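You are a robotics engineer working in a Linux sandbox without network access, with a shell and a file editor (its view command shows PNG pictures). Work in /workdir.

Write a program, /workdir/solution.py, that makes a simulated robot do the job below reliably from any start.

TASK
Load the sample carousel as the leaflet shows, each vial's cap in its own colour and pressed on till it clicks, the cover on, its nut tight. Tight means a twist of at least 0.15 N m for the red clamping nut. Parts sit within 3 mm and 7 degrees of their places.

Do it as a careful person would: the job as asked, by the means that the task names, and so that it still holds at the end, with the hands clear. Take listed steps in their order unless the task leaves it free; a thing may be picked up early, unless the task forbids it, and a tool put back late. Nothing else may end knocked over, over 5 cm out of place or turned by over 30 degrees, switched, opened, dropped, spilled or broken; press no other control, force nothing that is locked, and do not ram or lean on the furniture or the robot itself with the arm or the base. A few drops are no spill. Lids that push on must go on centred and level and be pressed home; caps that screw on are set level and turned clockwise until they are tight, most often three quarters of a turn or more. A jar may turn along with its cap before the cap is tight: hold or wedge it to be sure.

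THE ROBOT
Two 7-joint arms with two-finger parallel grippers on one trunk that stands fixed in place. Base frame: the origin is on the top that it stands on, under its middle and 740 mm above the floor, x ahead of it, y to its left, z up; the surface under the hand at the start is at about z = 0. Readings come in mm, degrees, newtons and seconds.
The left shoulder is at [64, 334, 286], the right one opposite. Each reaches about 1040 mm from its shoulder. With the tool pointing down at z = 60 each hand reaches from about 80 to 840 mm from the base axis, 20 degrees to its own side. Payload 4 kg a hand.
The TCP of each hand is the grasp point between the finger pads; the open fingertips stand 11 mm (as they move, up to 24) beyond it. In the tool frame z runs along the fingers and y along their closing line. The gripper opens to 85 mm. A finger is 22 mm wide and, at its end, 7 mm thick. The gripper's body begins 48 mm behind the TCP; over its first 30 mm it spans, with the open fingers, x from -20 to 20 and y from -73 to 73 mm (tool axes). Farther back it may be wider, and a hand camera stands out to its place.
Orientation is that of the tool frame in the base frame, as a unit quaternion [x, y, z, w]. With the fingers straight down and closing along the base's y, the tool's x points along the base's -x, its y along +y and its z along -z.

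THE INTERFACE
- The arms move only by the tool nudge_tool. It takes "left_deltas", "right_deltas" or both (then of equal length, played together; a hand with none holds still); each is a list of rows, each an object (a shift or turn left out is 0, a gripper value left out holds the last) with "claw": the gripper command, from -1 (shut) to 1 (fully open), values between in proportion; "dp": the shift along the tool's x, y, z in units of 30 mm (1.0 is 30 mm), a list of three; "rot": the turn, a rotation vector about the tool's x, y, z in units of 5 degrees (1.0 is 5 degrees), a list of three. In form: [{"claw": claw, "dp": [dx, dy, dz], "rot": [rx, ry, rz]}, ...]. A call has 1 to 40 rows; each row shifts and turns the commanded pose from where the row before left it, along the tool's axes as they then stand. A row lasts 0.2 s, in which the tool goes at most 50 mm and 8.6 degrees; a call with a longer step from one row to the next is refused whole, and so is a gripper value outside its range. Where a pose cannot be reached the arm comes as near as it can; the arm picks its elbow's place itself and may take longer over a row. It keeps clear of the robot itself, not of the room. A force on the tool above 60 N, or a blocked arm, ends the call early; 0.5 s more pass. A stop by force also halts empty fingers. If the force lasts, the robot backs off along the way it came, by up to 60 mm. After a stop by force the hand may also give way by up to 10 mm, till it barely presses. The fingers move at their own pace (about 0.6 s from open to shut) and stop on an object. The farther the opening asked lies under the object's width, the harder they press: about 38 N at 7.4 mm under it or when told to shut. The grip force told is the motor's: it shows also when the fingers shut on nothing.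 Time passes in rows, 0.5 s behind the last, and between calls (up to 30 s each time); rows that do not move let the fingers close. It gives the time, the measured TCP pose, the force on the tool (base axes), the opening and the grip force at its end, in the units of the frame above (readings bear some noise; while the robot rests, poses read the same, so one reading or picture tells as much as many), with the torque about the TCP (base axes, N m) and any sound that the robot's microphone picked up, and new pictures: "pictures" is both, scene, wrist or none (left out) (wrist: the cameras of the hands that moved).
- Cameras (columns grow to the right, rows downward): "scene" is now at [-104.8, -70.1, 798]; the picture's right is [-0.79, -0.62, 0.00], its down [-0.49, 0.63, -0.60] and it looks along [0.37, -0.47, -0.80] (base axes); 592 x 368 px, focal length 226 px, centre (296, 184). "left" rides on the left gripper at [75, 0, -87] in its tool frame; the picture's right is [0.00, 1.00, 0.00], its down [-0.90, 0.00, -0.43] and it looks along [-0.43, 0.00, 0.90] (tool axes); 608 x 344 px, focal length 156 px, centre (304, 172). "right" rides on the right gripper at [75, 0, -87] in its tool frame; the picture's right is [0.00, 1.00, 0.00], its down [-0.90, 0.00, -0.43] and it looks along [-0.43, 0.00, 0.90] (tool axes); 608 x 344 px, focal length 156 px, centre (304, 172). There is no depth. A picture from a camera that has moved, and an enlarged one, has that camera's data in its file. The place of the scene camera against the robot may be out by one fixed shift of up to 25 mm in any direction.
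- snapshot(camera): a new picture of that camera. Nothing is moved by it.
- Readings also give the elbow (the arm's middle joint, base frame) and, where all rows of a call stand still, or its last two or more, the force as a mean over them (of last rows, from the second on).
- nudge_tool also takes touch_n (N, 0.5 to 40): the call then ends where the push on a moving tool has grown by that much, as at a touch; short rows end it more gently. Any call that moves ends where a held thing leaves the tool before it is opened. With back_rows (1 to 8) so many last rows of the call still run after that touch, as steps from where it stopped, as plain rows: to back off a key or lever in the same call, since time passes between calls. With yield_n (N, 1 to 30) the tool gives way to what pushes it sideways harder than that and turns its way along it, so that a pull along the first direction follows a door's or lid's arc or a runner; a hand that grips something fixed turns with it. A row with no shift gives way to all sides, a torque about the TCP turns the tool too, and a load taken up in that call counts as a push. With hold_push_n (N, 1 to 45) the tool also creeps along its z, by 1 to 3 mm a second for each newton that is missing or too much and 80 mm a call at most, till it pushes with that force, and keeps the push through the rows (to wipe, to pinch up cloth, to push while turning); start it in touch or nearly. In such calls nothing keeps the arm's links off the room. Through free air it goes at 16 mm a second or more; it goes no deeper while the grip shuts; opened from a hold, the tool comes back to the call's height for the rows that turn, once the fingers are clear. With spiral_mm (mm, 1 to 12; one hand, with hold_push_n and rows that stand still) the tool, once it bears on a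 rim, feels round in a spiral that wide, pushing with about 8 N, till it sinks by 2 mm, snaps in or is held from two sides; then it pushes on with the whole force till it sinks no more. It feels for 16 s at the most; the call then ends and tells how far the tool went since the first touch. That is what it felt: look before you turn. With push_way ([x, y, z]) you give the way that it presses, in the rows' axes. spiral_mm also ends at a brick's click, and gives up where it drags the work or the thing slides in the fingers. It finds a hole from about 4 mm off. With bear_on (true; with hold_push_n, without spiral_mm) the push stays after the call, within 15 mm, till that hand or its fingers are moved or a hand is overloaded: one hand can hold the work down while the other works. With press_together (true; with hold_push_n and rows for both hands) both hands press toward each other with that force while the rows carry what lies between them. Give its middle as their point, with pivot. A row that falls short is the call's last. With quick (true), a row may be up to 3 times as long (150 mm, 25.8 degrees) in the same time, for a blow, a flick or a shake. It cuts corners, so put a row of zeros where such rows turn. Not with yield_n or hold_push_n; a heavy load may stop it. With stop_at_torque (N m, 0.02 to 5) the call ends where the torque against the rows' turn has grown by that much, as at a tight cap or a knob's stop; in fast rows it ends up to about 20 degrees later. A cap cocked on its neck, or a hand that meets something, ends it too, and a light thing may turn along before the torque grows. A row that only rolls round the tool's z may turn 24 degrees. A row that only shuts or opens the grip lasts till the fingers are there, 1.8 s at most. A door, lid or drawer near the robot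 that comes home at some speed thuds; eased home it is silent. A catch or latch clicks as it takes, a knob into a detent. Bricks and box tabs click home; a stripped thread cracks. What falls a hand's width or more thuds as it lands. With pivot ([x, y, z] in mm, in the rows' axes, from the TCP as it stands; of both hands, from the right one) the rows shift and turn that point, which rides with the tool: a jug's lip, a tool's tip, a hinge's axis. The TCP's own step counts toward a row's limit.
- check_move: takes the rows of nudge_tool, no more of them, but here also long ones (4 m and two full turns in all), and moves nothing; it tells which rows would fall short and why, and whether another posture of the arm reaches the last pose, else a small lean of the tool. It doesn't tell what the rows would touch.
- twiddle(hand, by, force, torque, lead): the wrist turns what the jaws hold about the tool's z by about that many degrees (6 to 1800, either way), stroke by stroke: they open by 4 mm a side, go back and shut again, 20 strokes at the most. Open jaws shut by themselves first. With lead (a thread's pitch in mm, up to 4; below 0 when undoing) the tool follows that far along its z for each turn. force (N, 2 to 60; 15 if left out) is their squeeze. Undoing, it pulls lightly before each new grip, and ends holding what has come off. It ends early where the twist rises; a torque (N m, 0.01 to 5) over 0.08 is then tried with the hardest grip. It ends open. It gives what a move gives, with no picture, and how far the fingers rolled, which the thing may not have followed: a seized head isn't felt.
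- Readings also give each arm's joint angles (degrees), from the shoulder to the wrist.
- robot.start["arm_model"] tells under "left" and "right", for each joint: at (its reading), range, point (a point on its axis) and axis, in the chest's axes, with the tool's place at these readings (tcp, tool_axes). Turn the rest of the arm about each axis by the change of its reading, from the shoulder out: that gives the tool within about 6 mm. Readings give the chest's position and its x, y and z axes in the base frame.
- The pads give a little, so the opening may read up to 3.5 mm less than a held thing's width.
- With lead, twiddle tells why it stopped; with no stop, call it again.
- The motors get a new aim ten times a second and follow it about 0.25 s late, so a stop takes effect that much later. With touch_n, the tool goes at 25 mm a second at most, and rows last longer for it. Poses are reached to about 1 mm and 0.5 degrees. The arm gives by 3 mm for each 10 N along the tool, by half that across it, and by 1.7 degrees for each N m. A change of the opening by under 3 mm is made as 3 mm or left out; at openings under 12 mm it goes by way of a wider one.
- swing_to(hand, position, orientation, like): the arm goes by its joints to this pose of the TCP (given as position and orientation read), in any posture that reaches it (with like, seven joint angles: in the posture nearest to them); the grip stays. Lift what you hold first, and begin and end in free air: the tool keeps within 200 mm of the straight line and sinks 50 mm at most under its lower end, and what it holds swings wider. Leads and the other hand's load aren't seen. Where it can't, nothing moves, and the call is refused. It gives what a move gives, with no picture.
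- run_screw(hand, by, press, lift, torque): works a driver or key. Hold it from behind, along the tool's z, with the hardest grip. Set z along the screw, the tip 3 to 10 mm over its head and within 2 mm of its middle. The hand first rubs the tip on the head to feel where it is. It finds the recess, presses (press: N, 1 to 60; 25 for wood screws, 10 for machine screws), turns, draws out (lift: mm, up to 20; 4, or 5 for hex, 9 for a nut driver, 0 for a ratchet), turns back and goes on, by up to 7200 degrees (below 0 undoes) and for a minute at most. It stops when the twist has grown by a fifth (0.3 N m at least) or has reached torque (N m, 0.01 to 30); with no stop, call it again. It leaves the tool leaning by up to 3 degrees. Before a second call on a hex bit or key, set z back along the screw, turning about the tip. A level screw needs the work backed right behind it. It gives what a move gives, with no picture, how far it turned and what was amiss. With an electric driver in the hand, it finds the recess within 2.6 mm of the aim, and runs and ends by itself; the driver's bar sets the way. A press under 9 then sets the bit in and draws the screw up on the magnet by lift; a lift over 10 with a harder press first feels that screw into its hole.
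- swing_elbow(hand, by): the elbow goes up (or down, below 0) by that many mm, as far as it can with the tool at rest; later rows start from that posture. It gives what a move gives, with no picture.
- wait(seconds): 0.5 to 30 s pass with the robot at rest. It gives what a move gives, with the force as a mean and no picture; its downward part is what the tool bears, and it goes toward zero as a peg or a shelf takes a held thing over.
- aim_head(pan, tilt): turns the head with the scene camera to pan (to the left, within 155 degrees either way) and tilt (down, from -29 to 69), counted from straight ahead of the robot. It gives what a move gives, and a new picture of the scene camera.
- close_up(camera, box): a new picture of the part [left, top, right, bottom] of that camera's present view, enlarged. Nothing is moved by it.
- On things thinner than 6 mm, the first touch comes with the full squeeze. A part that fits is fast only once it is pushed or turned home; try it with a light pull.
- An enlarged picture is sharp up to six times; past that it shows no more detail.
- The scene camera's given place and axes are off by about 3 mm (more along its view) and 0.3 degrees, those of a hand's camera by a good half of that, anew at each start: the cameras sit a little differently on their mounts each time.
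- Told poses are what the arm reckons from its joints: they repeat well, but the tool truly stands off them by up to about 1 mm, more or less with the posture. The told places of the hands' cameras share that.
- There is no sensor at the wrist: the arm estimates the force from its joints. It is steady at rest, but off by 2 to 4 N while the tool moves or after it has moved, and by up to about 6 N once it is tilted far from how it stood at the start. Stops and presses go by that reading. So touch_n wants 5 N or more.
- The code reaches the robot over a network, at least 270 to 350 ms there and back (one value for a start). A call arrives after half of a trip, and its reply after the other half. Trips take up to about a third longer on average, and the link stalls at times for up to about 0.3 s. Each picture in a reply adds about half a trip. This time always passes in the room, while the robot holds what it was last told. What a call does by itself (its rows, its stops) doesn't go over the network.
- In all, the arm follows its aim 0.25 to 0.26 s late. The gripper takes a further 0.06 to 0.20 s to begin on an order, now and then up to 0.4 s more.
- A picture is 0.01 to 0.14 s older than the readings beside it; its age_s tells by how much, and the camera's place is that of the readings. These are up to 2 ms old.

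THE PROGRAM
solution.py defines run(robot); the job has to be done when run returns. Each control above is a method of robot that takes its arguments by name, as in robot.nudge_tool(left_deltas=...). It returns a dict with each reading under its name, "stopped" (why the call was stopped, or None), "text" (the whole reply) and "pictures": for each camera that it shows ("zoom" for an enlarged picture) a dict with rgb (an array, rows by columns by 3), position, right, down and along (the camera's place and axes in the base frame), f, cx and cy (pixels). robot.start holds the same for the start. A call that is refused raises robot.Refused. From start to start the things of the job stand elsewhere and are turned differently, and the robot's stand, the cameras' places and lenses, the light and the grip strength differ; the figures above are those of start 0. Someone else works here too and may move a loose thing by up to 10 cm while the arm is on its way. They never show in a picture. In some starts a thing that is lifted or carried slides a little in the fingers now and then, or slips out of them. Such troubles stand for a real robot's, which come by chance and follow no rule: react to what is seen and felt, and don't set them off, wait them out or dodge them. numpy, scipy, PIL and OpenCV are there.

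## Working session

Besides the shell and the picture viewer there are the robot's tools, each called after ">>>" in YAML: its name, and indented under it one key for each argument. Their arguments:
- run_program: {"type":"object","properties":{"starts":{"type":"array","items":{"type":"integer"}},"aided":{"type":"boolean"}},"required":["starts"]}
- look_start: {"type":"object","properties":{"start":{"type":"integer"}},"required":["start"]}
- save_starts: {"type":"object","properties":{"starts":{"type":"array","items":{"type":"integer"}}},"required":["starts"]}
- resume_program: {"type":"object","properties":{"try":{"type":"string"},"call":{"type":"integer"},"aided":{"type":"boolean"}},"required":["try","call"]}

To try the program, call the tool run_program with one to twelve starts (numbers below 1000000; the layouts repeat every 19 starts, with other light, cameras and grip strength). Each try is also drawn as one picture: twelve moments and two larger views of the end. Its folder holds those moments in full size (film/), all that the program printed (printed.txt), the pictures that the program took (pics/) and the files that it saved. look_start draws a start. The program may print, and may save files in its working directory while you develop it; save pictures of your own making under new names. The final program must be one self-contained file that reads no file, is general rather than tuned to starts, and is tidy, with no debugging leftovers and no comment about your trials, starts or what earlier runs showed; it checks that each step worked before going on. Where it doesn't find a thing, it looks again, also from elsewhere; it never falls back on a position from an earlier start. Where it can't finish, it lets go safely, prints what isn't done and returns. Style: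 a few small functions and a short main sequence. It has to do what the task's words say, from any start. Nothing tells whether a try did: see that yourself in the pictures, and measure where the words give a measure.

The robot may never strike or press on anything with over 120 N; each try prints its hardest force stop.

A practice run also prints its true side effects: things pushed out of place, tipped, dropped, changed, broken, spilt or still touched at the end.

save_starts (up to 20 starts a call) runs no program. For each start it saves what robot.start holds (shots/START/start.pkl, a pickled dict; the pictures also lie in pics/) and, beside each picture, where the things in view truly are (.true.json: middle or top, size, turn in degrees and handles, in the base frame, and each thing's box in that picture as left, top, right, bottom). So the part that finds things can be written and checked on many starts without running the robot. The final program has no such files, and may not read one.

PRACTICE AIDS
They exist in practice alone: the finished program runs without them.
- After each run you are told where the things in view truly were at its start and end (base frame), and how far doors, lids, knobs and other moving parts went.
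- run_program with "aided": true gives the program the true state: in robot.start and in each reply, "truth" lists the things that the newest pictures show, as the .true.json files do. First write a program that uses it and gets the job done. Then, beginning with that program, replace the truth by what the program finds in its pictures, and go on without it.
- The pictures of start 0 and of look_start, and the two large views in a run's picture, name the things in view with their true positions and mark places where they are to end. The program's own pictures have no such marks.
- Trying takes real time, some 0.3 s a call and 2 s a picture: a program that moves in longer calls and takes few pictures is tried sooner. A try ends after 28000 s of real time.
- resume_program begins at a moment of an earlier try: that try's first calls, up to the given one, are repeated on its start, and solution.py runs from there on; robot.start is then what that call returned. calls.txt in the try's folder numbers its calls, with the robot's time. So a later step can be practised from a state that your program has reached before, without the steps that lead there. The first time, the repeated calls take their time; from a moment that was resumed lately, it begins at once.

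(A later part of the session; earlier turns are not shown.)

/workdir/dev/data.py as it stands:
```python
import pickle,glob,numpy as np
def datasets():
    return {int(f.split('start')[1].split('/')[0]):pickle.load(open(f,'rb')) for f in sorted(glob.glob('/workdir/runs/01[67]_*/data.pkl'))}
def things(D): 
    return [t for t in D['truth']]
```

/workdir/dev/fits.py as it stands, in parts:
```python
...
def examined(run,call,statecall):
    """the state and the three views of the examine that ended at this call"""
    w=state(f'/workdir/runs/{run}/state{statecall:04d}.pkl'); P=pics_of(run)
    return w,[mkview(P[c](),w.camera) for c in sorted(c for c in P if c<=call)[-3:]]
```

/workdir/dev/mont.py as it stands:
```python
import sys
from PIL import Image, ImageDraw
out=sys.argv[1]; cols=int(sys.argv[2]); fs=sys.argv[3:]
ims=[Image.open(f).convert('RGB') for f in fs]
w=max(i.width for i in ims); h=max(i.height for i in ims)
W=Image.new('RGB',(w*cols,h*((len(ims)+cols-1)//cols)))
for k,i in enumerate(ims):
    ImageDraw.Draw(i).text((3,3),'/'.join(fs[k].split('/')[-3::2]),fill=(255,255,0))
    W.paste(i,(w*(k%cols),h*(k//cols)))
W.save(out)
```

```bash
cd /workdir; cat src/f_handle.py src/g_job.py
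```

```text
# ---------------------------------------------------------------- gripping and setting down

# What it is worth to keep none, one or more of the room's margins.
WORTH = (-np.inf, 0.3, 1.4, 2.3, 2.8, 3.0)
CHANCE = np.random.default_rng(0)


def go_to_best(work, room, options):
    """Goes over the (cost, tool pose, hand points, ...) option that keeps most room for its cost, and returns it."""
    queue, failed = [(option[0] - WORTH[-1], i, False, option) for i, option in enumerate(options)], []
    heapify(queue)
    while queue and len(failed) < 15:
        _, i, rated, option = heappop(queue)
        cost, tool, cloud, *_ = option
        if not rated:
            if within_reach(tool) and within_reach(raised(tool, 70)) and (margin := room.margin(apply(tool, cloud))):
                heappush(queue, (cost + strain(tool) - WORTH[margin], i, True, option))
        elif not any(alike(tool, other, 50, 14) for other in failed):
            NOTE("choose", cost, room.margin(apply(tool, cloud)), split(tool), len(failed))  #dev
            if work.arm.can_reach(raised(tool, 70), tool) and work.travel(tool):
                return option
            failed.append(tool)
    return None


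def detours(kind, pitch):
    """How many times a thing that is held at this pitch has to be set down before it can go to its place."""
    limits = [(-39, 39), (-45, 51)] if kind.solid else [(-21, 15), (-52, 52)]
    return sum(not low < pitch < high for low, high in [*limits, (-135, 142)])


def grasps(part):
    """The ways to grip a part, as (cost, tool pose, hand points, opening)."""
    kind, axis = part.kind, part.pose[:3, 2]
    width, tip = 2 * kind.radius, fingertip(2 * kind.radius)
    clouds = {opening: hand(opening, width) for opening in (width + 10, width + 5.5)}
    middle = pose(part.pose[:3, 3], tipping(axis)) @ pose(UP * np.mean(kind.grip), (0, 0, bearing(axis)))
    line = UP * (np.arange(*kind.grip, 0.5) - np.mean(kind.grip))[:, None]
    for turn, pitch in product(range(0, 360, 15), range(-180, 180, 6)):
        frame = spin(turn) @ pose(turn=(0, pitch, 0)) @ DOWNWARD
        lean, skew = tilt(-(middle @ frame)[:3, 2]), abs((middle @ frame)[2, 1])
        if lean > 50 or skew > 0.5:
            continue
        label_hidden = kind.name == "vial" and 15 < pitch < 55
        effort = min(abs(pitch), 45) / 17 + 2 * (label_hidden + skew) + (lean / 45) ** 2
        effort += (4 if kind.solid else 2) * detours(kind, pitch)
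        for past, side in product((6, 4.5, 3, 1.5, 0, -1.5), (0, -5, 5, -7.5, 7.5)):
            grasp = frame @ pose((side, 0, past - tip))
            touching = apply(np.linalg.inv(grasp), line)
            length = 0.5 * ((abs(touching[:, 0]) < 10) & (touching[:, 2] < tip)).sum()
            on_disc = kind is COVER and apply(grasp, [(-11, 0, tip), (11, 0, tip)])[:, 2].min() < -7.5
            if length >= 4 and not on_disc:
                cost = effort + abs(side) / 20 + 4 * max(0, 1 - length / 13) ** 1.5
                for opening, cloud in clouds.items():
                    yield cost + (width + 10 - opening) / 5, middle @ grasp, cloud, opening


def pitch_of(held):
    """By how much the held thing's axis is turned from the fingers' own, about their closing line."""
    return np.degrees(np.arctan2(held.pose[0, 2], -held.pose[2, 2]))


def pitched(held, pitch):
    """The held thing set square between the fingers, at this pitch."""
    return replace(held, pose=pose(held.middle * (1, 0, 1), (0, 180 - pitch, 0)) @ pose(-UP * held.kind.height / 2))


def holding(held, place, yaw, slant=0):
    """The tool pose at this yaw that has the held thing resting on the place, at this slant from upright."""
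    tool = upright((0, 0, 0), yaw) @ pose(turn=(0, pitch_of(held) - np.copysign(slant, pitch_of(held)), 0))
    thing = held.moved(tool)
    return pose(place - np.array([*thing.middle[:2], thing.lowest])) @ tool


def letting_go(kind):
    """Points all over the hand as it lets go of a thing of this kind."""
    return hand(2 * kind.radius + 7, 2 * kind.radius)


def candidates(work, kind, colour):
    """The loose things of this kind and colour: first any on the carousel, then the upright and sure ones."""
    name = Thing(kind, colour, None).name

    def rank(thing):
        return distance(thing.pose, work.carousel.pose) > 85, tilt(thing.pose[:3, 2]) / 200 - thing.score

    return sorted((thing for thing in work.loose if thing.name == name), key=rank)


def go_to_part(work, kind, colour):
    """Goes over a thing of this kind and colour, and returns it with the tool pose and the opening to grip it."""
    for again in (False, True):
        if again:
            work.search(kind)
        for part in candidates(work, kind, colour):
            if option := go_to_best(work, work.room(without=part), grasps(part)):
                return part, option[1], option[3]
    why = "cannot be gripped where it lies" if candidates(work, kind, colour) else "was not found"
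    raise Trouble(f"the {Thing(kind, colour, None).name} {why}")


def pick(work, kind, colour):
    """Takes up a thing of this kind and colour, after a last look that it is still there."""
    arm = work.arm
    part, tool, opening = go_to_part(work, kind, colour)
    arm.grip(opening)
    work.loose.remove(part)
    work.doubt = part
    view = work.clear_view(np.vstack([ring(part.middle + z * UP, part.kind.radius + 22) for z in (-15, 15)]))
    seen = fit(part, [view], SHIFTED, 4)
    NOTE("hover", part.name, part.middle, tilt(part.pose[:3, 2]), seen.score, seen.middle - part.middle)  #dev
    SHOW(view, seen, part, "hover")  #dev
    if seen.score < 0.3 or distance(seen.pose, part.pose) > 4:
        raise Trouble(f"the {part.name} is not where it was")
    tool = pose(seen.middle - part.middle) @ tool
    arm.move(pose(16 * (UP - tool[2, 1] * tool[:3, 1])) @ tool, tool, touch_n=8)
    if distance(arm.pose, tool) > 2.5:
        raise Trouble(f"the fingers met something on their way to the {part.name}")
    arm.grip(0)
    NOTE("gripped", arm.opening, arm.reply["right_finger_force"], arm.pose[:3, 3] - tool[:3, 3])  #dev
    if abs(arm.opening - 2 * kind.radius + 0.5) > 2.5:
        raise Trouble(f"the {part.name} is not rightly between the fingers")
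    held = replace(seen, kind=kind).moved(np.linalg.inv(arm.pose))
    work.held, work.doubt = pitched(held, pitch_of(held)), None
    arm.move(raised(arm.aim, 25), step=10)
    look_in_hand(work)


def look_in_hand(work):
    """Measures how the thing sits between the fingers."""
    arm, held = work.arm, work.held
    if work.lost_hold():
        raise Trouble(f"the {held.name} has slipped out of the fingers")
    view = work.view(apply(arm.pose, held.points[::7] + (held.points[::7] - held.middle) / 2))
    view.told = np.linalg.inv(arm.pose) @ view.told
    seen = fit(held, [view], GRIPPED, 3)
    if seen.score < 0.6:
        slides = [pose(held.middle + (0, 0, z), (0, turn, 0)) @ pose(-held.middle)
                  for z, turn in product((-16, -8, 0, 8), (-25, 0, 25))]
        seen = best_of(map(held.moved, slides), [view], (8, 0.1, 4, 0.1, 20, 0.1), 6, seen.score + 0.2) or seen
    NOTE("in hand", held.name, seen.score, seen.middle, seen.middle - held.middle, pitch_of(seen))  #dev
    SHOW(view, seen, held, "hand")  #dev
    if seen.score < 0.3:
        raise Trouble(f"the {held.name} is not seen in the hand")
    if held.kind is CAP:  # Glare may wash out the colour of its top, so the last fit goes by edges alone.
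        seen = replace(fit(replace(seen, colour=None), [view], GRIPPED, 2), colour=held.colour)
    if abs(pitch_of(held)) < 100:  # Seen from its open end, a part's outline says little about its pitch.
        work.held = seen


def release(work):
    """Opens the fingers, takes them up, and returns the thing as it was left."""
    arm, thing = work.arm, work.held.moved(work.arm.pose)
    arm.grip(2 * thing.kind.radius + 7)
    work.held = None
    arm.rise(32)
    return thing


def resting_places(work, room, slant, gap):
    """The ways to put the held thing on the bench at this slant, best where it can then be gripped with a lean.

    The costs vary by chance, so that another try takes another spot.
    """
    held, cloud = work.held, letting_go(work.held.kind)
    free = 4 * ndimage.distance_transform_edt(room.maps[::4, ::4, 0] == 0) - held.points[:, 1].max()
    spots = [(spot, np.linalg.norm(spot - work.arm.pose[:3, 3]) / 400 + 12 / space + CHANCE.uniform(0, 0.4))
             for spot, space in zip(AREA[::6, ::6].reshape(-1, 3), free[::6, ::6].flat)
             if space > 20 and 260 < np.linalg.norm((spot - SHOULDER)[:2]) < 660 and bearing(spot - SHOULDER) < 10
             and work.possible(spot)]
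    for yaw in range(0, 360, 20):
        tool = holding(held, gap * UP, yaw, slant)
        after = holding(pitched(held, 45 - slant), 10 * UP, yaw + 180 * (pitch_of(held) > 0), slant)
        both = np.vstack([cloud, apply(np.linalg.inv(tool) @ after, cloud)])
        for spot, cost in spots:
            yield cost + 6, pose(spot) @ tool, cloud
            if slant and within_reach(pose(spot) @ after):
                yield cost + strain(pose(spot) @ after), pose(spot) @ tool, both


def set_down(work):
    """Puts the held thing on a free spot: upright if the hand can lean that far, else a quarter turn nearer to it."""
    arm, held, room = work.arm, work.held, work.room()
    gaps = {slant: max(0, 2.5 - apply(holding(held, 0 * UP, 0, slant), letting_go(held.kind))[:, 2].min())
            for slant in (0, 90, 180)}
    slant = min(gaps, key=lambda slant: gaps[slant] + slant / 7)
    option = go_to_best(work, room, resting_places(work, room, slant, gaps[slant]))
    if not option:
        raise Trouble(f"there is no free spot for the {held.name}")
    arm.move(raised(option[1], -25), touch_n=6)
    NOTE("set down", slant, gaps[slant], bool(arm.reply["stopped"]), arm.pose[:3, 3] - option[1][:3, 3])  #dev
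    if not arm.reply["stopped"] or distance(arm.pose, option[1]) > 15:
        raise Trouble(f"the {held.name} has not come down on the bench")
    thing = release(work)
    work.loose.append(settled(replace(thing, pose=raised(thing.pose, -thing.lowest))))


def go_to_seat(work, seat):
    """Takes the held thing over its seat, a point in the carousel's frame, and returns the hand's yaw if it can."""
    if detours(work.held.kind, pitch_of(work.held)):
        return None
    place, middle, cloud = apply(work.carousel.pose, seat), work.carousel.pose[:3, 3], letting_go(work.held.kind)
    tools = {yaw: holding(work.held, place, yaw) for yaw in range(0, 360, 6)}
    options = [(np.linalg.norm((apply(tool, CAMERA[:3, 3]) - middle)[:2]) / 100, tool, cloud, yaw)
               for yaw, tool in tools.items()]
    option = go_to_best(work, work.room(), options)
    return option and option[3]


def fetch(work, kind, colour, seat):
    """Brings a thing over its seat and returns the hand's yaw; sets it down and grips anew as often as that takes."""
    for _ in range(6):
        if not work.held:
            pick(work, kind, colour)
        yaw = go_to_seat(work, seat)
        if yaw is None:
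            set_down(work)
        elif work.track_carousel():
            return yaw
        else:
            work.search(CAROUSEL)
    raise Trouble(f"the {Thing(kind, colour, None).name} could not be brought to its place")


def let_go(work):
    """After a step that failed: gets the hand clear and empty."""
    arm = work.arm
    arm.aim = arm.pose
    if work.held and work.lost_hold():
        work.doubt, work.held = work.held.moved(arm.pose), None
    if work.held:
        set_down(work)
    else:
        arm.grip(max(arm.opening + 6, 30) if arm.reply["right_finger_force"] > 5 else arm.opening)
        arm.rise(30)


# ---------------------------------------------------------------- the steps of the job

# By how much a thing's aim is shifted, try after try, as long as it meets a rim.
NUDGES = np.vstack([np.zeros((2, 3)), 0.9 * toward(np.arange(5) * 144), 1.6 * toward(np.arange(7) * 154)])


def put_on(work, kind, colour, seat, entry, deep_enough, measure):
    """Fetches a thing and lowers it onto its seat; measure tells from near by where that is.

    The thing's underside meets the hole or the pin at the height of entry, and is in once it is deep enough.
    The aim allows for the hand's drift away from the shoulder as it sinks.
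    """
    arm, yaw = work.arm, None
    for nudge in NUDGES:
        yaw = fetch(work, kind, colour, seat) if yaw is None else yaw
        planned = holding(work.held, apply(work.carousel.pose, seat), yaw)
        arm.move(raised(planned, entry + 10 - seat[2]), step=20, touch_n=6)
        look_in_hand(work)
        drift = 0.45 * toward(split(planned)[1])
        tool = holding(work.held, measure(work, seat) + nudge - drift, yaw)
        NUDGE(tool)  #dev
        if distance(tool, planned) > 5:
            yaw = None
            continue
        arm.approach(tool, entry + 5.5 - seat[2], entry + 3 - seat[2])
        NOTE("  above", arm.pose[:2, 3] - tool[:2, 3])  #dev
        arm.rise(tool[2, 3] - arm.aim[2, 3] - 6, step=3, touch_n=6)
        NOTE("lower", kind.name, bool(arm.reply["stopped"]), arm.pose[:3, 3] - tool[:3, 3], work.held.moved(arm.pose).lowest, arm.heard)  #dev
        if kind is CAP:
            look_in_hand(work)
        if work.lost_hold():
            raise Trouble(f"the {work.held.name} has slipped out of the fingers")
        thing = work.held.moved(arm.pose)
        if thing.lowest < deep_enough and tilt(thing.pose[:3, 2]) < 6:
            return
        arm.rise(8)
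    raise Trouble(f"the {work.held.name} does not go into its place")


def by_carousel(work, seat):
    """Where a point of the carousel is, by a new look."""
    if not work.track_carousel():
        work.doubt = work.doubt or work.carousel
        raise Trouble("the carousel is not where it was")
    return apply(work.carousel.pose, seat)


def by_vial(work, seat):
    """Where a cap's seat is, by a new look at the vial under it."""
    below = min(work.loaded, key=lambda thing: np.linalg.norm(thing.middle - seat))
    vial = seen_in_place(work, SUNK_VIAL, below.colour, below.pose[:3, 3], (0.7, 0.7, 0.01, 0.01, 0.01, 0.01))
    return vial.pose[:3, 3] + seat - below.pose[:3, 3] if vial.score > 0.4 else by_carousel(work, seat)


def seen_in_place(work, kind, colour, seat, slack):
    """The thing as a new look shows it at its seat."""
    expected = Thing(kind, colour, pose(apply(work.carousel.pose, seat)))
    view = work.clear_view(np.vstack([ring(expected.middle + z * UP, kind.radius + 15) for z in (-20, 20)]))
    seen = fit(expected, [view], slack, 3)
    NOTE("in place", seen.name, seen.score, (np.linalg.inv(work.carousel.pose) @ seen.pose)[:3, 3] - seat, tilt(seen.pose[:3, 2]))  #dev
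    SHOW(view, seen, expected, "place")  #dev
    return seen


def accept(work, kind, colour, seat):
    work.loaded.append(Thing(kind, colour, pose(seat)))
    work.doubt = None


def load_vial(work, number):
    seat, colour = CAROUSEL.holes[number] + CAROUSEL.floor * UP, COLOURS[number]
    put_on(work, VIAL, colour, seat, CAROUSEL.top, 16, by_carousel)
    work.doubt = release(work)
    by_carousel(work, seat)
    if seen_in_place(work, SUNK_VIAL, colour, seat, SEATED).score < 0.25:
        raise Trouble(f"the {colour} vial does not stand in its hole")
    accept(work, VIAL, colour, seat)


def press_cap(work, cap):
    """Presses a cap home with the shut fingertips."""
    arm = work.arm
    top = upright([*cap.middle[:2], CAROUSEL.capped + CAP.height + fingertip(0)], split(arm.aim)[6])
    arm.move(raised(top, 25))
    arm.grip(0)
    arm.approach(top, 10, 7)
    arm.rise(-10, step=3, touch_n=6)
    arm.play([{}] * 8, hold_push_n=30)
    NOTE("press again", arm.reply["stopped"], arm.heard, arm.pose[:3, 3] - top[:3, 3], arm.reply["right_force"])  #dev
    arm.rise(42)
    arm.grip(40)


def cap_vial(work, number):
    arm, colour = work.arm, COLOURS[number]
    seat = CAROUSEL.holes[number] + CAROUSEL.capped * UP
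    arm.heard = ""
    put_on(work, CAP, colour, seat, CAROUSEL.floor + VIAL.height, 49.5, by_vial)
    if "snap" not in arm.heard:
        arm.rise(-14, step=3)
        NOTE("press", arm.reply["stopped"], arm.heard, work.held.moved(arm.pose).lowest, arm.reply["right_force"])  #dev
        arm.rise(7)
    work.doubt = release(work)
    cap = seen_in_place(work, CAP, colour, seat, (1, 1, 3, 3, 3, 3))
    if "snap" not in arm.heard and cap.score > 0.5 and tilt(cap.pose[:3, 2]) < 6:
        press_cap(work, cap)
        cap = seen_in_place(work, CAP, colour, seat, (1, 1, 3, 3, 3, 3))
    if "snap" not in arm.heard or cap.score < 0.3:
        raise Trouble(f"the {colour} cap has not clicked home")
    accept(work, CAP, colour, seat)


def fit_cover(work):
    seat = CAROUSEL.covered * UP
    for cover in candidates(work, COVER, None):
        work.inspect(cover)
    put_on(work, COVER, None, seat, 88, 56, by_carousel)
    work.doubt = release(work)
    by_carousel(work, seat)
    if seen_in_place(work, COVER, None, seat, SEATED).score < 0.4:
        raise Trouble("the cover does not sit on the post")
    accept(work, COVER, None, seat)


def start_nut(work):
    seat = (CAROUSEL.tip - 2) * UP
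    put_on(work, NUT, "red", seat, CAROUSEL.tip, CAROUSEL.tip + 2, by_carousel)
    work.doubt = release(work)
    if seen_in_place(work, NUT, "red", seat, (1, 1, 3, 3, 3, 3)).score < 0.4:
        raise Trouble("the nut does not sit on the pin")
    accept(work, NUT, "red", seat)


def look_at_nut(work):
    """Goes over the nut with the wrist wound back, and returns the nut as seen from there."""
    middle = work.carousel.pose[:3, 3]
    work.arm.rise(max(0, 147 - work.arm.aim[2, 3]))
    work.travel(upright(middle + 147 * UP, bearing(middle - SHOULDER) + 300))
    by_carousel(work, 0 * UP)
    nut = seen_in_place(work, NUT, "red", CAROUSEL.clamped * UP, (0.7, 0.7, 6, 1, 1, 1))
    if nut.score < 0.5:
        work.doubt = work.loaded.pop()
        raise Trouble("the nut is not on the pin")
    return nut


def turn_nut(work):
    """Turns the nut by one stroke, pressing it so that the carousel stays put, and returns the twist at its end.

    The torque reading drifts while the arm moves, so the twist is taken as its drop when the fingers open.
    """
    arm = work.arm
    grip = work.carousel.pose[:3, 3] + (CAROUSEL.clamped + 1 + fingertip(31)) * UP
    arm.approach(upright(grip, split(arm.aim)[6]), 6, 2, 0)
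    arm.grip(0)
    if abs(arm.opening - 2 * NUT.radius) > 2:
        raise Trouble("the nut is not rightly between the fingers")
    start = split(arm.pose)[6]  #dev
    arm.play([{}] * 3 + [{"rot": [0, 0, 2]}] * 22, hold_push_n=11, stop_at_torque=0.25)
    NOTE("stroke", start - split(arm.pose)[6], bool(arm.reply["stopped"]), arm.pose[:3, 3] - grip)  #dev
    arm.play([{"rot": [0, 0, 1.5]}] * 3, hold_push_n=11)
    wound = arm.reply["right_ft_torque"][2]
    arm.grip(46)
    arm.aim = arm.pose
    NOTE("   feel", [wound, arm.reply["right_ft_torque"][2]], wound - arm.reply["right_ft_torque"][2], arm.pose[2, 3] - grip[2])  #dev
    return wound - arm.reply["right_ft_torque"][2]


def fit_nut(work):
    if work.loaded[-1].kind is not NUT:
        start_nut(work)
    work.arm.grip(46)
    look_at_nut(work)
    twists = [0]
    while len(twists) < 22:
        twists.append(turn_nut(work))
        tight = twists[-1] > TIGHT_ONCE or min(twists[-2:]) > TIGHT_TWICE
        if look_at_nut(work).lowest < CAROUSEL.clamped + 2 and tight:
            return
    raise Trouble("the nut does not get tight")


def attempt(work, step, *arguments):
    """Does a step and tells whether it worked; where it fails, clears the hand, looks again and tries anew."""
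    for again in range(8):
        CHECK(work, step, arguments)  #dev
        try:
            if again:
                let_go(work)
            if work.doubt:
                work.search(work.doubt.kind)
            step(work, *arguments)
            return True
        except (Trouble, work.arm.robot.Refused) as trouble:
            print(f"Trouble: {trouble}.")
            NOTE("TROUBLE", trouble)  #dev
    return False


def run(robot):
    holes = list(enumerate(COLOURS))
    steps = [("finding the parts", Workplace.explore),
             *((f"{colour} vial into hole {i + 1}", load_vial, i) for i, colour in holes),
             *((f"{colour} cap onto vial {i + 1}", cap_vial, i) for i, colour in holes),
             ("cover onto the post", fit_cover), ("nut on and tight", fit_nut)]
    robot = WRAP(robot)  #dev
    robot.nudge_tool(left_deltas=[{"dp": [0, 1, -0.3]}] * 5)
    work = Workplace(robot)
    START(work, steps)  #dev
    while steps and attempt(work, *steps[0][1:]):
        steps.pop(0)
    if steps:
        print("Not done:", "; ".join(step[0] for step in steps))
        with suppress(Trouble, robot.Refused):
            let_go(work)
    work.arm.rise(100, step=30)
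    END(work)  #dev
```

```bash
cd /workdir; cat dev/fits.py dev/hooks.py dev/chaos.py dev/build.py dev/st.py dev/ed.py
```

```text
exec(open('/workdir/dev/lib.py').read())
def loadfit(path):
    d=pickle.load(open(path,'rb')); rgb=cv2.imdecode(d['jpg'],1)
    cam=Camera(d['offset'],d['bench']); T=d['told']
    v=View(dict(rgb=rgb,f=d['f'],cx=d['centre'][0]+.5,cy=d['centre'][1]+.5,right=T[:3,0],down=T[:3,1],along=T[:3,2],position=T[:3,3]),cam); v.rgb=rgb
    m=np.unpackbits(d['mask'])[:rgb.shape[0]*rgb.shape[1]].reshape(rgb.shape[:2]).astype(bool); v.shades[m]=np.nan
    L=lambda t: t and Thing(globals()[t[0]],*t[1:])
    return v,L(d['seen']),L(d['prior']),d['what']
def state(path):
    d=pickle.load(open(path,'rb')); L=lambda t: t and Thing(globals()[t[0]],*t[1:])
    w=Workplace.__new__(Workplace); w.camera=Camera(d['offset'],d['bench']); w.ground=d['ground'].repeat(4,0).repeat(4,1)
    for k in ('carousel','tray','held','doubt'): setattr(w,k,L(d[k]))
    w.loose,w.loaded=list(map(L,d['loose'])),list(map(L,d['loaded'])); return w
def pics_of(run):
    """call number -> picture dict"""
    import os
    calls=[int(l.split()[0]) for l in open(f'/workdir/runs/{run}/calls.txt') if l.split()[-1] in('close_up','snapshot')]
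    fs=sorted((f for f in glob.glob(f'/workdir/runs/{run}/pics/*.png') if not os.path.basename(f).startswith('000')),key=lambda f:int(os.path.basename(f).split('_')[0]))
    def load(f):
        d=json.load(open(f[:-3]+'json')); d['rgb']=cv2.imread(f)[...,::-1].copy(); return d
    return {c:(lambda f=f: load(f)) for c,f in zip(calls,fs)}
def examined(run,call,statecall):
    """the state and the three views of the examine that ended at this call"""
    w=state(f'/workdir/runs/{run}/state{statecall:04d}.pkl'); P=pics_of(run)
    return w,[mkview(P[c](),w.camera) for c in sorted(c for c in P if c<=call)[-3:]]


import time as _time, pickle as _pickle
np.set_printoptions(suppress=True, precision=2, linewidth=250)
_S = {}
def _f(x):
    if isinstance(x, (float, np.floating)): return f'{x:.2f}'
    if isinstance(x, np.ndarray): return '(' + ' '.join(f'{v:.1f}' for v in x.ravel()) + ')'
    if isinstance(x, (list, tuple)): return '[' + ' '.join(map(_f, x)) + ']'
    return str(x)
def NOTE(*a):
    w = _S.get('work'); print(f"{w.arm.reply['time_s']:.0f}s c{_S.get('calls', 0)}" if w else '', *map(_f, a), file=open('log.txt', 'a'))
def WRAP(robot):
    class Proxy:
        start, Refused = robot.start, robot.Refused
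        def __getattr__(self, name):
            def call(**k):
                if 'left_deltas' in k and _S.get('resume'): return
                _S['calls'] = _S.get('calls', 0) + 1; r = getattr(robot, name)(**k)
                if name == 'nudge_tool':
                    j = r['right_joint angles']; odd = [k for k in r if 'reach' in k]
                    if r['right_elbow'][2] < 330 or abs(j[2]) > 120 or j[1] < 0 or odd or r.get('heard') not in (None, 'snap') or r['stopped'] and 'as was asked' not in r['stopped']: NOTE('   arm', np.array(j), 'elbow', r['right_elbow'][2], 'reach' if odd else '', r.get('heard'), str(r['stopped'])[:110])
                if 'truth' in r: _S['truth'] = r['truth']
                if name == 'close_up': _S['rgb'] = r['pictures']['zoom']['rgb']
                if name == 'snapshot': _S['rgb'] = r['pictures'][k['camera']]['rgb']
                return r
            return call
    return Proxy()
def START(work, steps):
    _S['work'] = work; _S['steps'] = steps
    if _S.get('resume'): RESUME(work, steps)
def KEEP(work, view):
    view.rgb = _S['rgb']
def SHOW(view, thing, prior=None, what=None):
    im = view.rgb.copy(); im[np.isnan(view.shades[..., 0])] //= 2
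    for l in thing.kind.outline(apply(np.linalg.inv(thing.pose), view.pose[:3, 3])):
        for u, w in view.pixels(apply(thing.pose, l)):
            if abs(u) < 1e4 and abs(w) < 1e4: cv2.circle(im, (int(u + .5), int(w + .5)), 1, (255, 0, 255), -1)
    cv2.putText(im, f"c{_S['calls']} {thing.name} {thing.score:.2f}", (4, 16), 0, .55, (255, 255, 0), 1)
    cv2.imwrite(f"fit{_S['calls']:04d}.jpg", im[..., ::-1])
    _pickle.dump(dict(jpg=cv2.imencode('.png', view.rgb)[1], f=view.f, centre=view.centre, told=view.told, offset=view.camera.offset, bench=view.camera.bench, mask=np.packbits(np.isnan(view.shades[..., 0])), seen=_dump(thing), prior=_dump(prior), what=what), open(f"fit{_S['calls']:04d}.pkl", 'wb'))

def NUDGE(tool):
    if 'nudge' in _S: _S['nudge'](tool)
_KINDS = lambda: {k: v for k, v in globals().items() if isinstance(v, (Kind, Carousel, Tray))}
def _dump(t): return t and ([k for k, v in _KINDS().items() if v is t.kind][0], t.colour, t.pose, t.score)
def _load(d): return d and Thing(_KINDS()[d[0]], *d[1:])
def CHECK(work, step, arguments):
    NOTE('=====', step.__name__, *arguments)
    _pickle.dump(dict(offset=work.camera.offset, bench=work.camera.bench, ground=work.ground[::4, ::4], carousel=_dump(work.carousel), tray=_dump(work.tray), held=_dump(work.held), doubt=_dump(work.doubt),
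        loose=list(map(_dump, work.loose)), loaded=list(map(_dump, work.loaded)), left=len(_S['steps']), calls=_S.get('calls', 1)), open(f"state{_S.get('calls', 1):04d}.pkl", 'wb'))
def RESUME(work, steps):
    d = _pickle.load(open(_S['resume'], 'rb')); _S['calls'] = d['calls']
    work.camera.offset, work.camera.bench, work.ground = d['offset'], d['bench'], d['ground'].repeat(4, 0).repeat(4, 1)
    for k in ('carousel', 'tray', 'held', 'doubt'): setattr(work, k, _load(d[k]))
    work.loose, work.loaded = list(map(_load, d['loose'])), list(map(_load, d['loaded']))
    del steps[:len(steps) - d['left']]
    if 'only' in _S: del steps[_S['only']:]
def END(work):
    NOTE('END')
# recovery test: lets go of the held thing at random moments of its travel
_rng = np.random.default_rng()
_play, _travel = Arm.play, Workplace.travel
_P = dict(vial=.2, cap=.35, cover=.5, nut=.6)
def _t(self, goal):
    _S['drop'] = bool(self.held) and not self.lost_hold() and _S.get('dropped') != len(_S['steps']) and _rng.random() < _P[self.held.kind.name]
    try: return _travel(self, goal)
    finally: _S['drop'] = False
def _p(self, rows, **o):
    if _S.get('drop') and (len(rows) > 5 or _rng.random() < .3):
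        _S['drop'] = False; _S['dropped'] = len(_S['steps']); k = int(_rng.integers(1, len(rows) + 1)); w = self.opening
        rows = [dict(r) for r in rows[:k]] + [{"claw": (w + 6) / 42.5 - 1}, {}, {}, {"claw": -1}]
        _play(self, rows, **o); h = _S['work'].held.moved(self.pose)
        NOTE('CHAOS', h.name, h.middle, 'from carousel', np.linalg.norm((h.middle - _S['work'].carousel.pose[:3, 3])[:2]))
        self.reply['stopped'] = 'the held thing left the tool'
        return
    _play(self, rows, **o)
Arm.play, Workplace.travel = _p, _t
import sys,glob
s=''.join(open(f).read() for f in sorted(glob.glob('/workdir/src/*.py')))
if 'final' in sys.argv: s=''.join(l for l in s.splitlines(True) if not l.rstrip().endswith('#dev'))
else: s+=open('/workdir/dev/hooks.py').read()+''.join(open(f).read() for f in sys.argv[1:])
compile(s,'s','exec'); open('/workdir/solution.py','w').write(s); print(s.count('\n'),'lines')
"""short statistics of runs: python dev/st.py 024"""
import sys,glob,re,numpy as np
for d in sorted(glob.glob(f'/workdir/runs/{sys.argv[1]}_*'),key=lambda d:int(d.split('start')[-1])):
    L=open(d+'/log.txt').read().splitlines(); T=' '.join(L)
    def sc(p): v=[float(x) for l in L for x in re.findall(p,l)]; return f'{min(v):.2f}' if v else '-'
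    tries={}; cur=None
    for l in L:
        if '=====' in l: cur=l.split('===== ')[1]
        if ' lower ' in l: tries[cur]=tries.get(cur,0)+1
    print(d.split('/')[-1],L[-1].split()[:2],'grip',re.findall(r'gripped \S+ (\d+)',T)[:1],'retries',{k.replace('load_vial ','v').replace('cap_vial ','c'):v for k,v in tries.items() if v>1},
      'elbow',sc(r'elbow (\S+)'),'setdown',T.count('set down'),'again',T.count('press again'),'min hover',sc(r'hover .*\) \S+ (\S+) \('),'hand',sc(r'in hand [a-z ]+ (\d\S+)'),'place',sc(r'in place [a-z ]+ (\d\S+)'),'track',sc(r'track (\S+)'),'feel',re.findall(r'feel \[\S[^\]]*\] (\S+)',T))
    for l in L:
        if 'TROUBLE' in l or 'CHAOS' in l or '   arm' in l and ('thud' in l or 'reach' in l or 'stopped' in l and 'torque' not in l):
            n=globals().get('n'+d,0); globals()['n'+d]=n+1
            if n<int((sys.argv+[8])[2]): print('     ',re.sub(r'\([-\d. ]+\) elbow','',l)[:140])
def sub(f,a,b,n=1):
    f='/workdir/'+(f if '/' in f else 'src/'+{'a':'a_base','b':'b_see','c':'c_find','d':'d_room','e':'e_look','f':'f_handle','g':'g_job'}[f]+'.py')
    s=open(f).read(); assert s.count(a)>=1,(f,a); open(f,'w').write(s.replace(a,b,n))
def block(f,a,b,new):
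    f='/workdir/src/'+{'a':'a_base','b':'b_see','c':'c_find','d':'d_room','e':'e_look','f':'f_handle','g':'g_job'}[f]+'.py'
    s=open(f).read(); i=s.index(a); j=s.index(b,i+1) if b else len(s); open(f,'w').write(s[:i]+new+s[j:])
```

```bash
cd /workdir; grep -n -E "TROUBLE|CHAOS|set down|in hand|=====" runs/031_start0/log.txt | tail -40 | cut -c1-200; cat dev/lib.py
```

```text
70:446s c214 ===== load_vial 3
92:757s c337 in hand orange vial 0.77 (-0.5 0.0 26.8) (-1.2 0.0 0.2) 1.00
95:767s c343 in hand orange vial 0.69 (-0.3 0.0 26.6) (0.2 -0.0 -0.2) 1.12
99:774s c350 in hand orange vial 0.79 (-4.8 -0.0 20.5) (-4.5 -0.0 -6.1) -27.57
102:785s c355 set down 0 0 True (-0.1 -0.2 -0.6)
106:799s c366 in hand orange vial 0.82 (-0.2 -0.0 26.3) (-0.1 -0.0 0.3) 1.00
109:809s c372 in hand orange vial 0.64 (-0.3 0.0 26.3) (-0.2 0.0 -0.0) 0.90
113:816s c379 in hand orange vial 0.72 (-3.6 -0.0 12.8) (-3.3 -0.0 -13.5) -25.73
116:828s c384 set down 0 0 True (0.3 1.0 1.8)
120:843s c395 in hand orange vial 0.81 (-0.7 0.0 26.6) (-1.0 0.0 0.2) 1.00
123:853s c401 in hand orange vial 0.65 (-1.2 -0.0 26.6) (-0.5 -0.0 -0.1) 0.98
127:861s c408 in hand orange vial 0.39 (-0.8 -0.1 26.5) (0.4 -0.1 -0.1) 7.46
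131:868s c415 in hand orange vial 0.42 (-1.1 -0.1 26.3) (-0.3 -0.0 -0.2) 7.69
135:876s c422 in hand orange vial 0.46 (-0.6 -0.1 26.3) (0.5 -0.0 0.0) 7.15
139:883s c429 in hand orange vial 0.49 (-0.5 -0.2 26.1) (0.1 -0.0 -0.2) 7.27
143:891s c436 in hand orange vial 0.49 (-0.9 -0.2 26.1) (-0.4 -0.0 -0.0) 9.39
147:898s c443 in hand orange vial 0.45 (-1.6 -0.2 25.8) (-0.7 -0.0 -0.2) 10.68
151:905s c450 in hand orange vial 0.45 (-2.1 -0.2 25.7) (-0.5 -0.0 -0.1) 12.41
155:912s c457 in hand orange vial 0.61 (-0.0 -0.3 25.5) (2.1 -0.0 -0.2) 6.97
159:920s c464 in hand orange vial 0.42 (0.5 -0.3 25.5) (0.5 -0.0 -0.1) 4.31
163:926s c469 TROUBLE the orange vial does not go into its place
164:926s c469 ===== load_vial 3
166:936s c473 set down 0 0 True (0.4 0.3 -18.6)
167:936s c473 TROUBLE the orange vial has not come down on the bench
168:936s c473 ===== load_vial 3
170:944s c477 set down 0 0 True (0.0 -0.6 -18.5)
171:944s c477 TROUBLE the orange vial has not come down on the bench
172:944s c477 ===== load_vial 3
174:952s c481 set down 0 0 True (0.0 -0.4 -18.6)
175:952s c481 TROUBLE the orange vial has not come down on the bench
176:952s c481 ===== load_vial 3
178:960s c485 set down 0 0 True (-0.2 0.0 -18.5)
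179:960s c485 TROUBLE the orange vial has not come down on the bench
180:960s c485 ===== load_vial 3
182:968s c489 set down 0 0 True (0.6 -0.4 -18.4)
183:968s c489 TROUBLE the orange vial has not come down on the bench
184:968s c489 ===== load_vial 3
186:976s c493 set down 0 0 True (-0.3 0.1 -18.5)
187:976s c493 TROUBLE the orange vial has not come down on the bench
189:984s c497 set down 0 0 True (1.1 0.1 -18.5)
import sys,glob,json,pickle; sys.path.insert(0,'/workdir/dev')
exec(''.join(open(f).read() for f in sorted(glob.glob('/workdir/src/*.py'))))
from data import *
import tools
from tools import save
np.set_printoptions(suppress=True,precision=2,linewidth=170)
def mkview(p,cam):
    v=View(p,cam); v.rgb=p['rgb']; return v
def bench_of(pics):
    out=[]
    for p in pics:
        s=View(p,Camera()).shades; m=(s[...,0]<-.02)&(s[...,1]<-.02)&(s[...,0]>-.3)&(s[...,1]>-.35)&(s[...,2]>4.3); out.append(s[m])
    return np.median(np.vstack(out),0)
def pix(v,P):
    s=apply(np.linalg.inv(v.pose),P); return v.f*s[...,:2]/s[...,2:]+v.centre
def show(v,things,k=1,img=None,col=(255,0,255)):
    im=cv2.resize(v.rgb,None,fx=k,fy=k,interpolation=cv2.INTER_CUBIC) if img is None else img
    for t in things:
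        for l in t.kind.outline(apply(np.linalg.inv(t.pose),v.pose[:3,3])):
            for u,w in (pix(v,apply(t.pose,l))+.5)*k:
                if abs(u)<1e4 and abs(w)<1e4: cv2.circle(im,(int(u),int(w)),1 if k>1 else 0,col,-1)
    return im
def true_carousel(D):
    t=[t for t in D['truth'] if t['name']=='sample carousel'][0]; a=t['yaw']-90
    return Thing(CAROUSEL,None,pose(np.array([*t['centre'][:2],0])-5.9*toward(a))@spin(a))
def calibrated(D):
    cam=Camera(); cam.bench=bench_of(D['survey']); V=[mkview(p,cam) for p in D['car']]
    c=fit(true_carousel(D),V,LEVEL,5,True); return cam,fit(c,V,LEVEL,2,True)
```

```bash
cd /workdir; sed -n 60,130p runs/031_start0/log.txt | cut -c1-260; cd runs/031_start0; python ../../dev/mont.py ../../pics/m.png 3 fit0343.jpg fit0350.jpg fit0379.jpg fit0401.jpg fit0408.jpg fit0464.jpg
```

```text
424s c201 track 0.93 (-0.2 -0.3) 0.08
424s c202 in place blue vial 0.74 (0.3 0.3 0.0) 0.08
424s c202 ===== load_vial 3
424s c202 choose 0.78 5 (203.0 -16.7 -236.4 3.1 11.6 0.0 165.0) 0
433s c207 hover orange vial (248.8 -392.2 23.5) 0.00 0.85 (0.0 -0.3 -0.0)
437s c209 gripped 22.00 38.20 (-1.0 -0.2 0.0)
439s c211 in hand orange vial 0.87 (2.9 0.0 26.2) (0.2 0.0 0.0) -10.65
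439s c211 choose 0.56 4 (500.3 -38.1 -228.8 -7.9 7.1 0.0 228.0) 0
446s c214 CHAOS orange vial (450.8 -644.6 130.9) from carousel 51.74
446s c214 TROUBLE the arm was stopped on its way: the held thing left the tool
446s c214 ===== load_vial 3
489s c236 search vial (501.4 -630.3) 0.65 (378.5 -448.6) 0.68
503s c242 examine (450.8 -644.6 0.0) []
523s c248 examine (378.6 -380.7 0.0) [[blue cap (326.1 -345.5 6.0) 0.00 0.89] [orange vial (439.8 -417.5 29.5) 0.13 0.73] [orange vial (345.2 -387.3 29.5) 0.24 0.73]]
537s c254 examine (446.4 -448.6 0.0) [[orange cap (404.3 -515.0 12.0) 0.00 0.94] [green vial (471.2 -448.7 29.5) 0.08 0.75] [white cap (373.7 -483.6 12.0) 0.00 0.70] [orange vial (440.2 -417.6 29.5) 0.17 0.69]]
549s c260 examine (378.5 -516.5 -0.0) [[orange cap (311.3 -538.8 6.0) 0.00 0.98] [green cap (371.4 -552.4 12.0) 0.00 0.96] [orange cap (404.8 -514.9 12.0) 0.00 0.96] [white cap (373.6 -483.7 12.0) 0.00 0.76]]
569s c266 examine (310.6 -448.5 0.0) [[orange cap (300.3 -442.0 12.0) 0.00 0.98] [orange cap (312.0 -538.5 6.0) 0.00 0.95] [blue cap (259.0 -479.8 6.0) 0.00 0.91] [orange vial (345.9 -387.5 29.5) 0.07 0.73] [white cap (373.7 -483.8 12.0) 0.00 0.71]]
588s c272 examine (312.0 -538.0 0.0) [[green cap (372.1 -552.4 12.0) 0.00 0.98] [orange cap (311.9 -538.6 6.0) 0.00 0.98] [orange cap (300.4 -441.6 12.0) 0.00 0.98] [orange cap (405.3 -515.1 12.0) 0.00 0.96] [blue cap (259.0 -479.7 6.0) 0.00 0.95] [white cap (
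606s c278 examine (322.0 -336.0 0.0) [[blue cap (327.0 -345.6 6.0) 0.00 0.95] [orange vial (345.9 -387.3 29.5) 0.31 0.71]]
624s c284 examine (255.0 -481.0 0.0) [[orange cap (312.0 -538.9 6.0) 0.00 0.97] [orange cap (300.6 -442.1 12.0) 0.00 0.96] [blue cap (259.2 -480.0 6.0) 0.00 0.96]]
638s c290 examine (548.5 -448.6 0.0) [[green vial (471.7 -448.3 29.5) 0.37 0.70]]
650s c296 examine (498.7 -328.4 0.0) []
664s c303 examine (378.5 -278.6 0.0) [[blue cap (326.8 -345.5 6.0) 0.00 0.95]]
685s c309 examine (258.3 -328.4 0.0) [[blue cap (326.8 -346.1 6.0) 0.00 0.95]]
700s c315 examine (378.5 -618.6 0.0) [[green cap (372.4 -552.2 12.0) 0.00 0.97]]
713s c321 examine (498.7 -568.8 0.0) []
713s c322    arm (39.8 22.9 -69.0 125.1 28.4 50.0 -61.9) elbow 675.90 reach None None
723s c323    arm (39.4 23.3 -70.1 125.3 29.0 50.2 -63.0) elbow 675.10 reach None None
744s c329 examine (0.0 -280.0 0.0) []
744s c329 choose 0.00 5 (292.6 -10.3 -230.0 -0.0 -0.1 0.0 163.3) 0
752s c333 hover orange vial (345.9 -387.5 29.5) 0.07 0.52 (1.3 -0.6 0.0)
756s c335 gripped 21.60 37.50 (-0.8 -0.2 0.1)
757s c337 in hand orange vial 0.77 (-0.5 0.0 26.8) (-1.2 0.0 0.2) 1.00
757s c337 choose 0.41 5 (500.0 -38.1 -228.2 0.7 -0.7 -0.0 228.0) 0
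763s c341 track 0.93 (-0.5 -0.6) -0.02
767s c343 in hand orange vial 0.69 (-0.3 0.0 26.6) (0.2 -0.0 -0.2) 1.12
767s c344 track 0.95 (0.1 -0.1) -0.05
770s c346   above (-1.3 -6.5)
772s c347 lower vial True (-1.3 -6.5 24.2) 31.54 
774s c350 in hand orange vial 0.79 (-4.8 -0.0 20.5) (-4.5 -0.0 -6.1) -27.57
774s c351 track 0.92 (-0.2 -0.1) -0.07
774s c351 choose 6.62 5 (426.0 -45.9 -246.5 17.7 21.1 0.0 140.0) 0
785s c355 set down 0 0 True (-0.1 -0.2 -0.6)
787s c357 choose 0.00 5 (412.3 -46.1 -236.0 0.0 -0.0 -0.0 135.0) 0
793s c362 hover orange vial (343.9 -632.1 23.5) 0.00 0.86 (2.7 -2.8 -0.0)
798s c364 gripped 22.00 37.90 (0.2 0.0 -0.5)
799s c366 in hand orange vial 0.82 (-0.2 -0.0 26.3) (-0.1 -0.0 0.3) 1.00
799s c366 choose 0.41 5 (500.0 -38.3 -228.7 0.7 -0.7 -0.0 228.0) 0
805s c370 track 0.94 (0.1 0.4) 0.11
809s c372 in hand orange vial 0.64 (-0.3 0.0 26.3) (-0.2 0.0 -0.0) 0.90
809s c373 track 0.93 (0.0 -0.6) -0.05
812s c375   above (-0.8 -4.6)
814s c376 lower vial True (-1.5 -6.4 20.9) 28.18 
816s c379 in hand orange vial 0.72 (-3.6 -0.0 12.8) (-3.3 -0.0 -13.5) -25.73
816s c380 track 0.92 (0.2 0.1) -0.09
816s c380 choose 6.64 5 (438.1 -43.7 -252.6 16.5 19.7 0.0 140.0) 0
828s c384 set down 0 0 True (0.3 1.0 1.8)
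831s c386 choose 0.00 5 (390.6 -12.2 -230.0 0.1 0.0 0.0 173.1) 0
838s c391 hover orange vial (439.8 -417.5 29.5) 0.13 0.53 (1.8 -0.2 0.0)
842s c393 gripped 21.60 37.80 (-0.3 -0.2 -0.1)
843s c395 in hand orange vial 0.81 (-0.7 0.0 26.6) (-1.0 0.0 0.2) 1.00
843s c395 choose 0.41 5 (500.3 -38.2 -228.4 0.7 -0.7 -0.0 228.0) 0
849s c399 track 0.91 (-0.3 0.4) 0.07
853s c401 in hand orange vial 0.65 (-1.2 -0.0 26.6) (-0.5 -0.0 -0.1) 0.98
853s c402 track 0.95 (0.2 -0.4) -0.10
856s c404   above (-1.8 -4.7)
859s c405 lower vial True (-0.6 -4.0 10.3) 17.66 
861s c408 in hand orange vial 0.39 (-0.8 -0.1 26.5) (0.4 -0.1 -0.1) 7.46
861s c409 track 0.92 (0.1 0.2) -0.02
864s c411   above (-0.4 -0.6)
866s c412 lower vial True (-0.4 -1.7 13.0) 20.39 
```

View /workdir/pics/m.png

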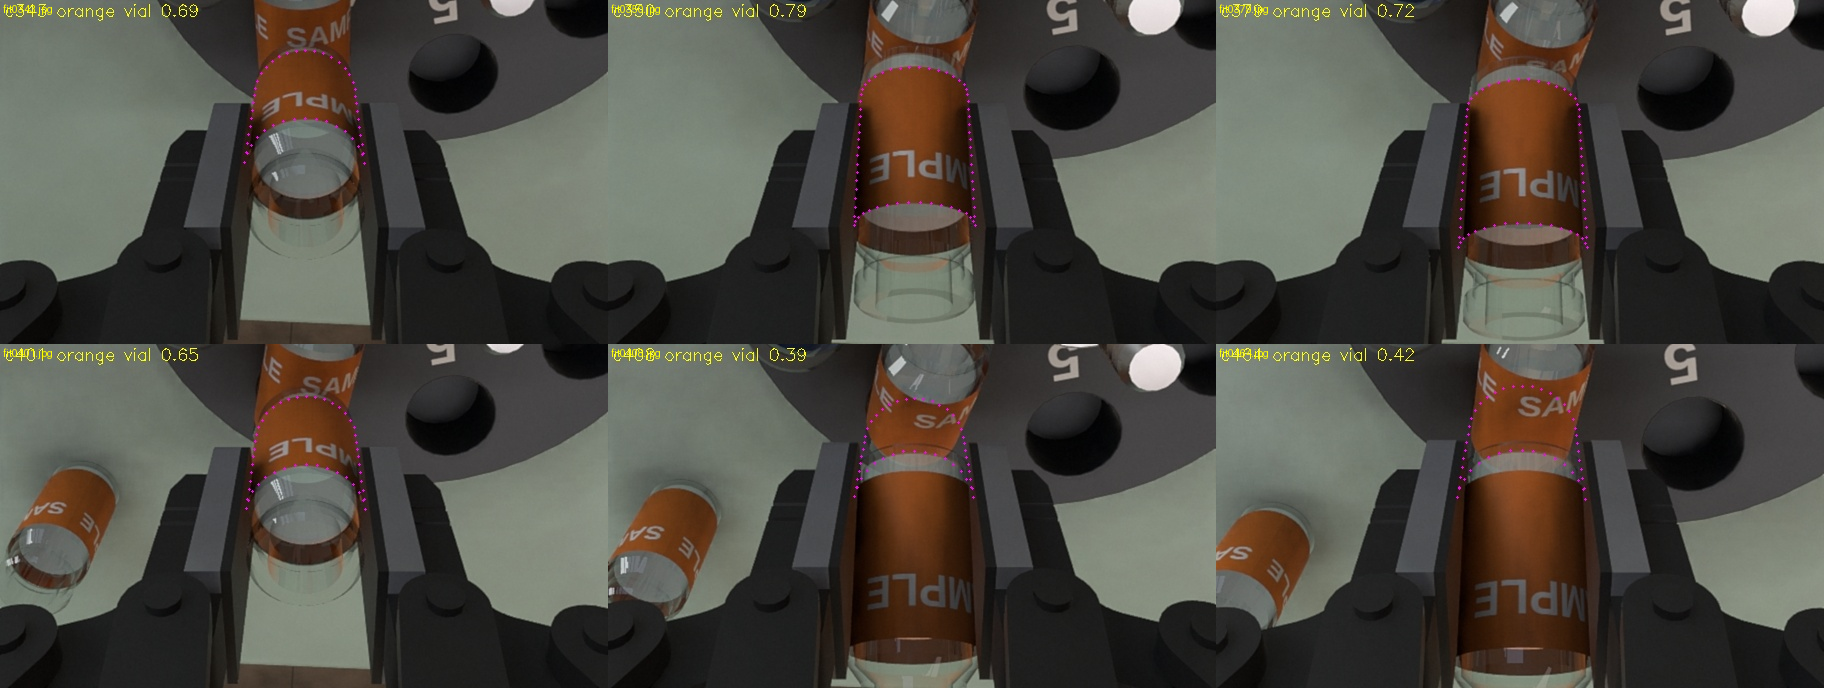

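```bash
cd /workdir; cat > dev/t1.py <<'E'
exec(open('/workdir/dev/fits.py').read())
ims=[]
for run,call,sc in [('031_start0',242,214),('031_start2',317,288),('031_start7',341,313),('031_start12',418,389)]:
    w,V=examined(run,call,sc)
    ims.append(np.hstack([v.rgb for v in V]))
cv2.imwrite('pics/m.png',np.vstack(ims)[...,::-1])
E
python dev/t1.py
```

```text
(no output)
```

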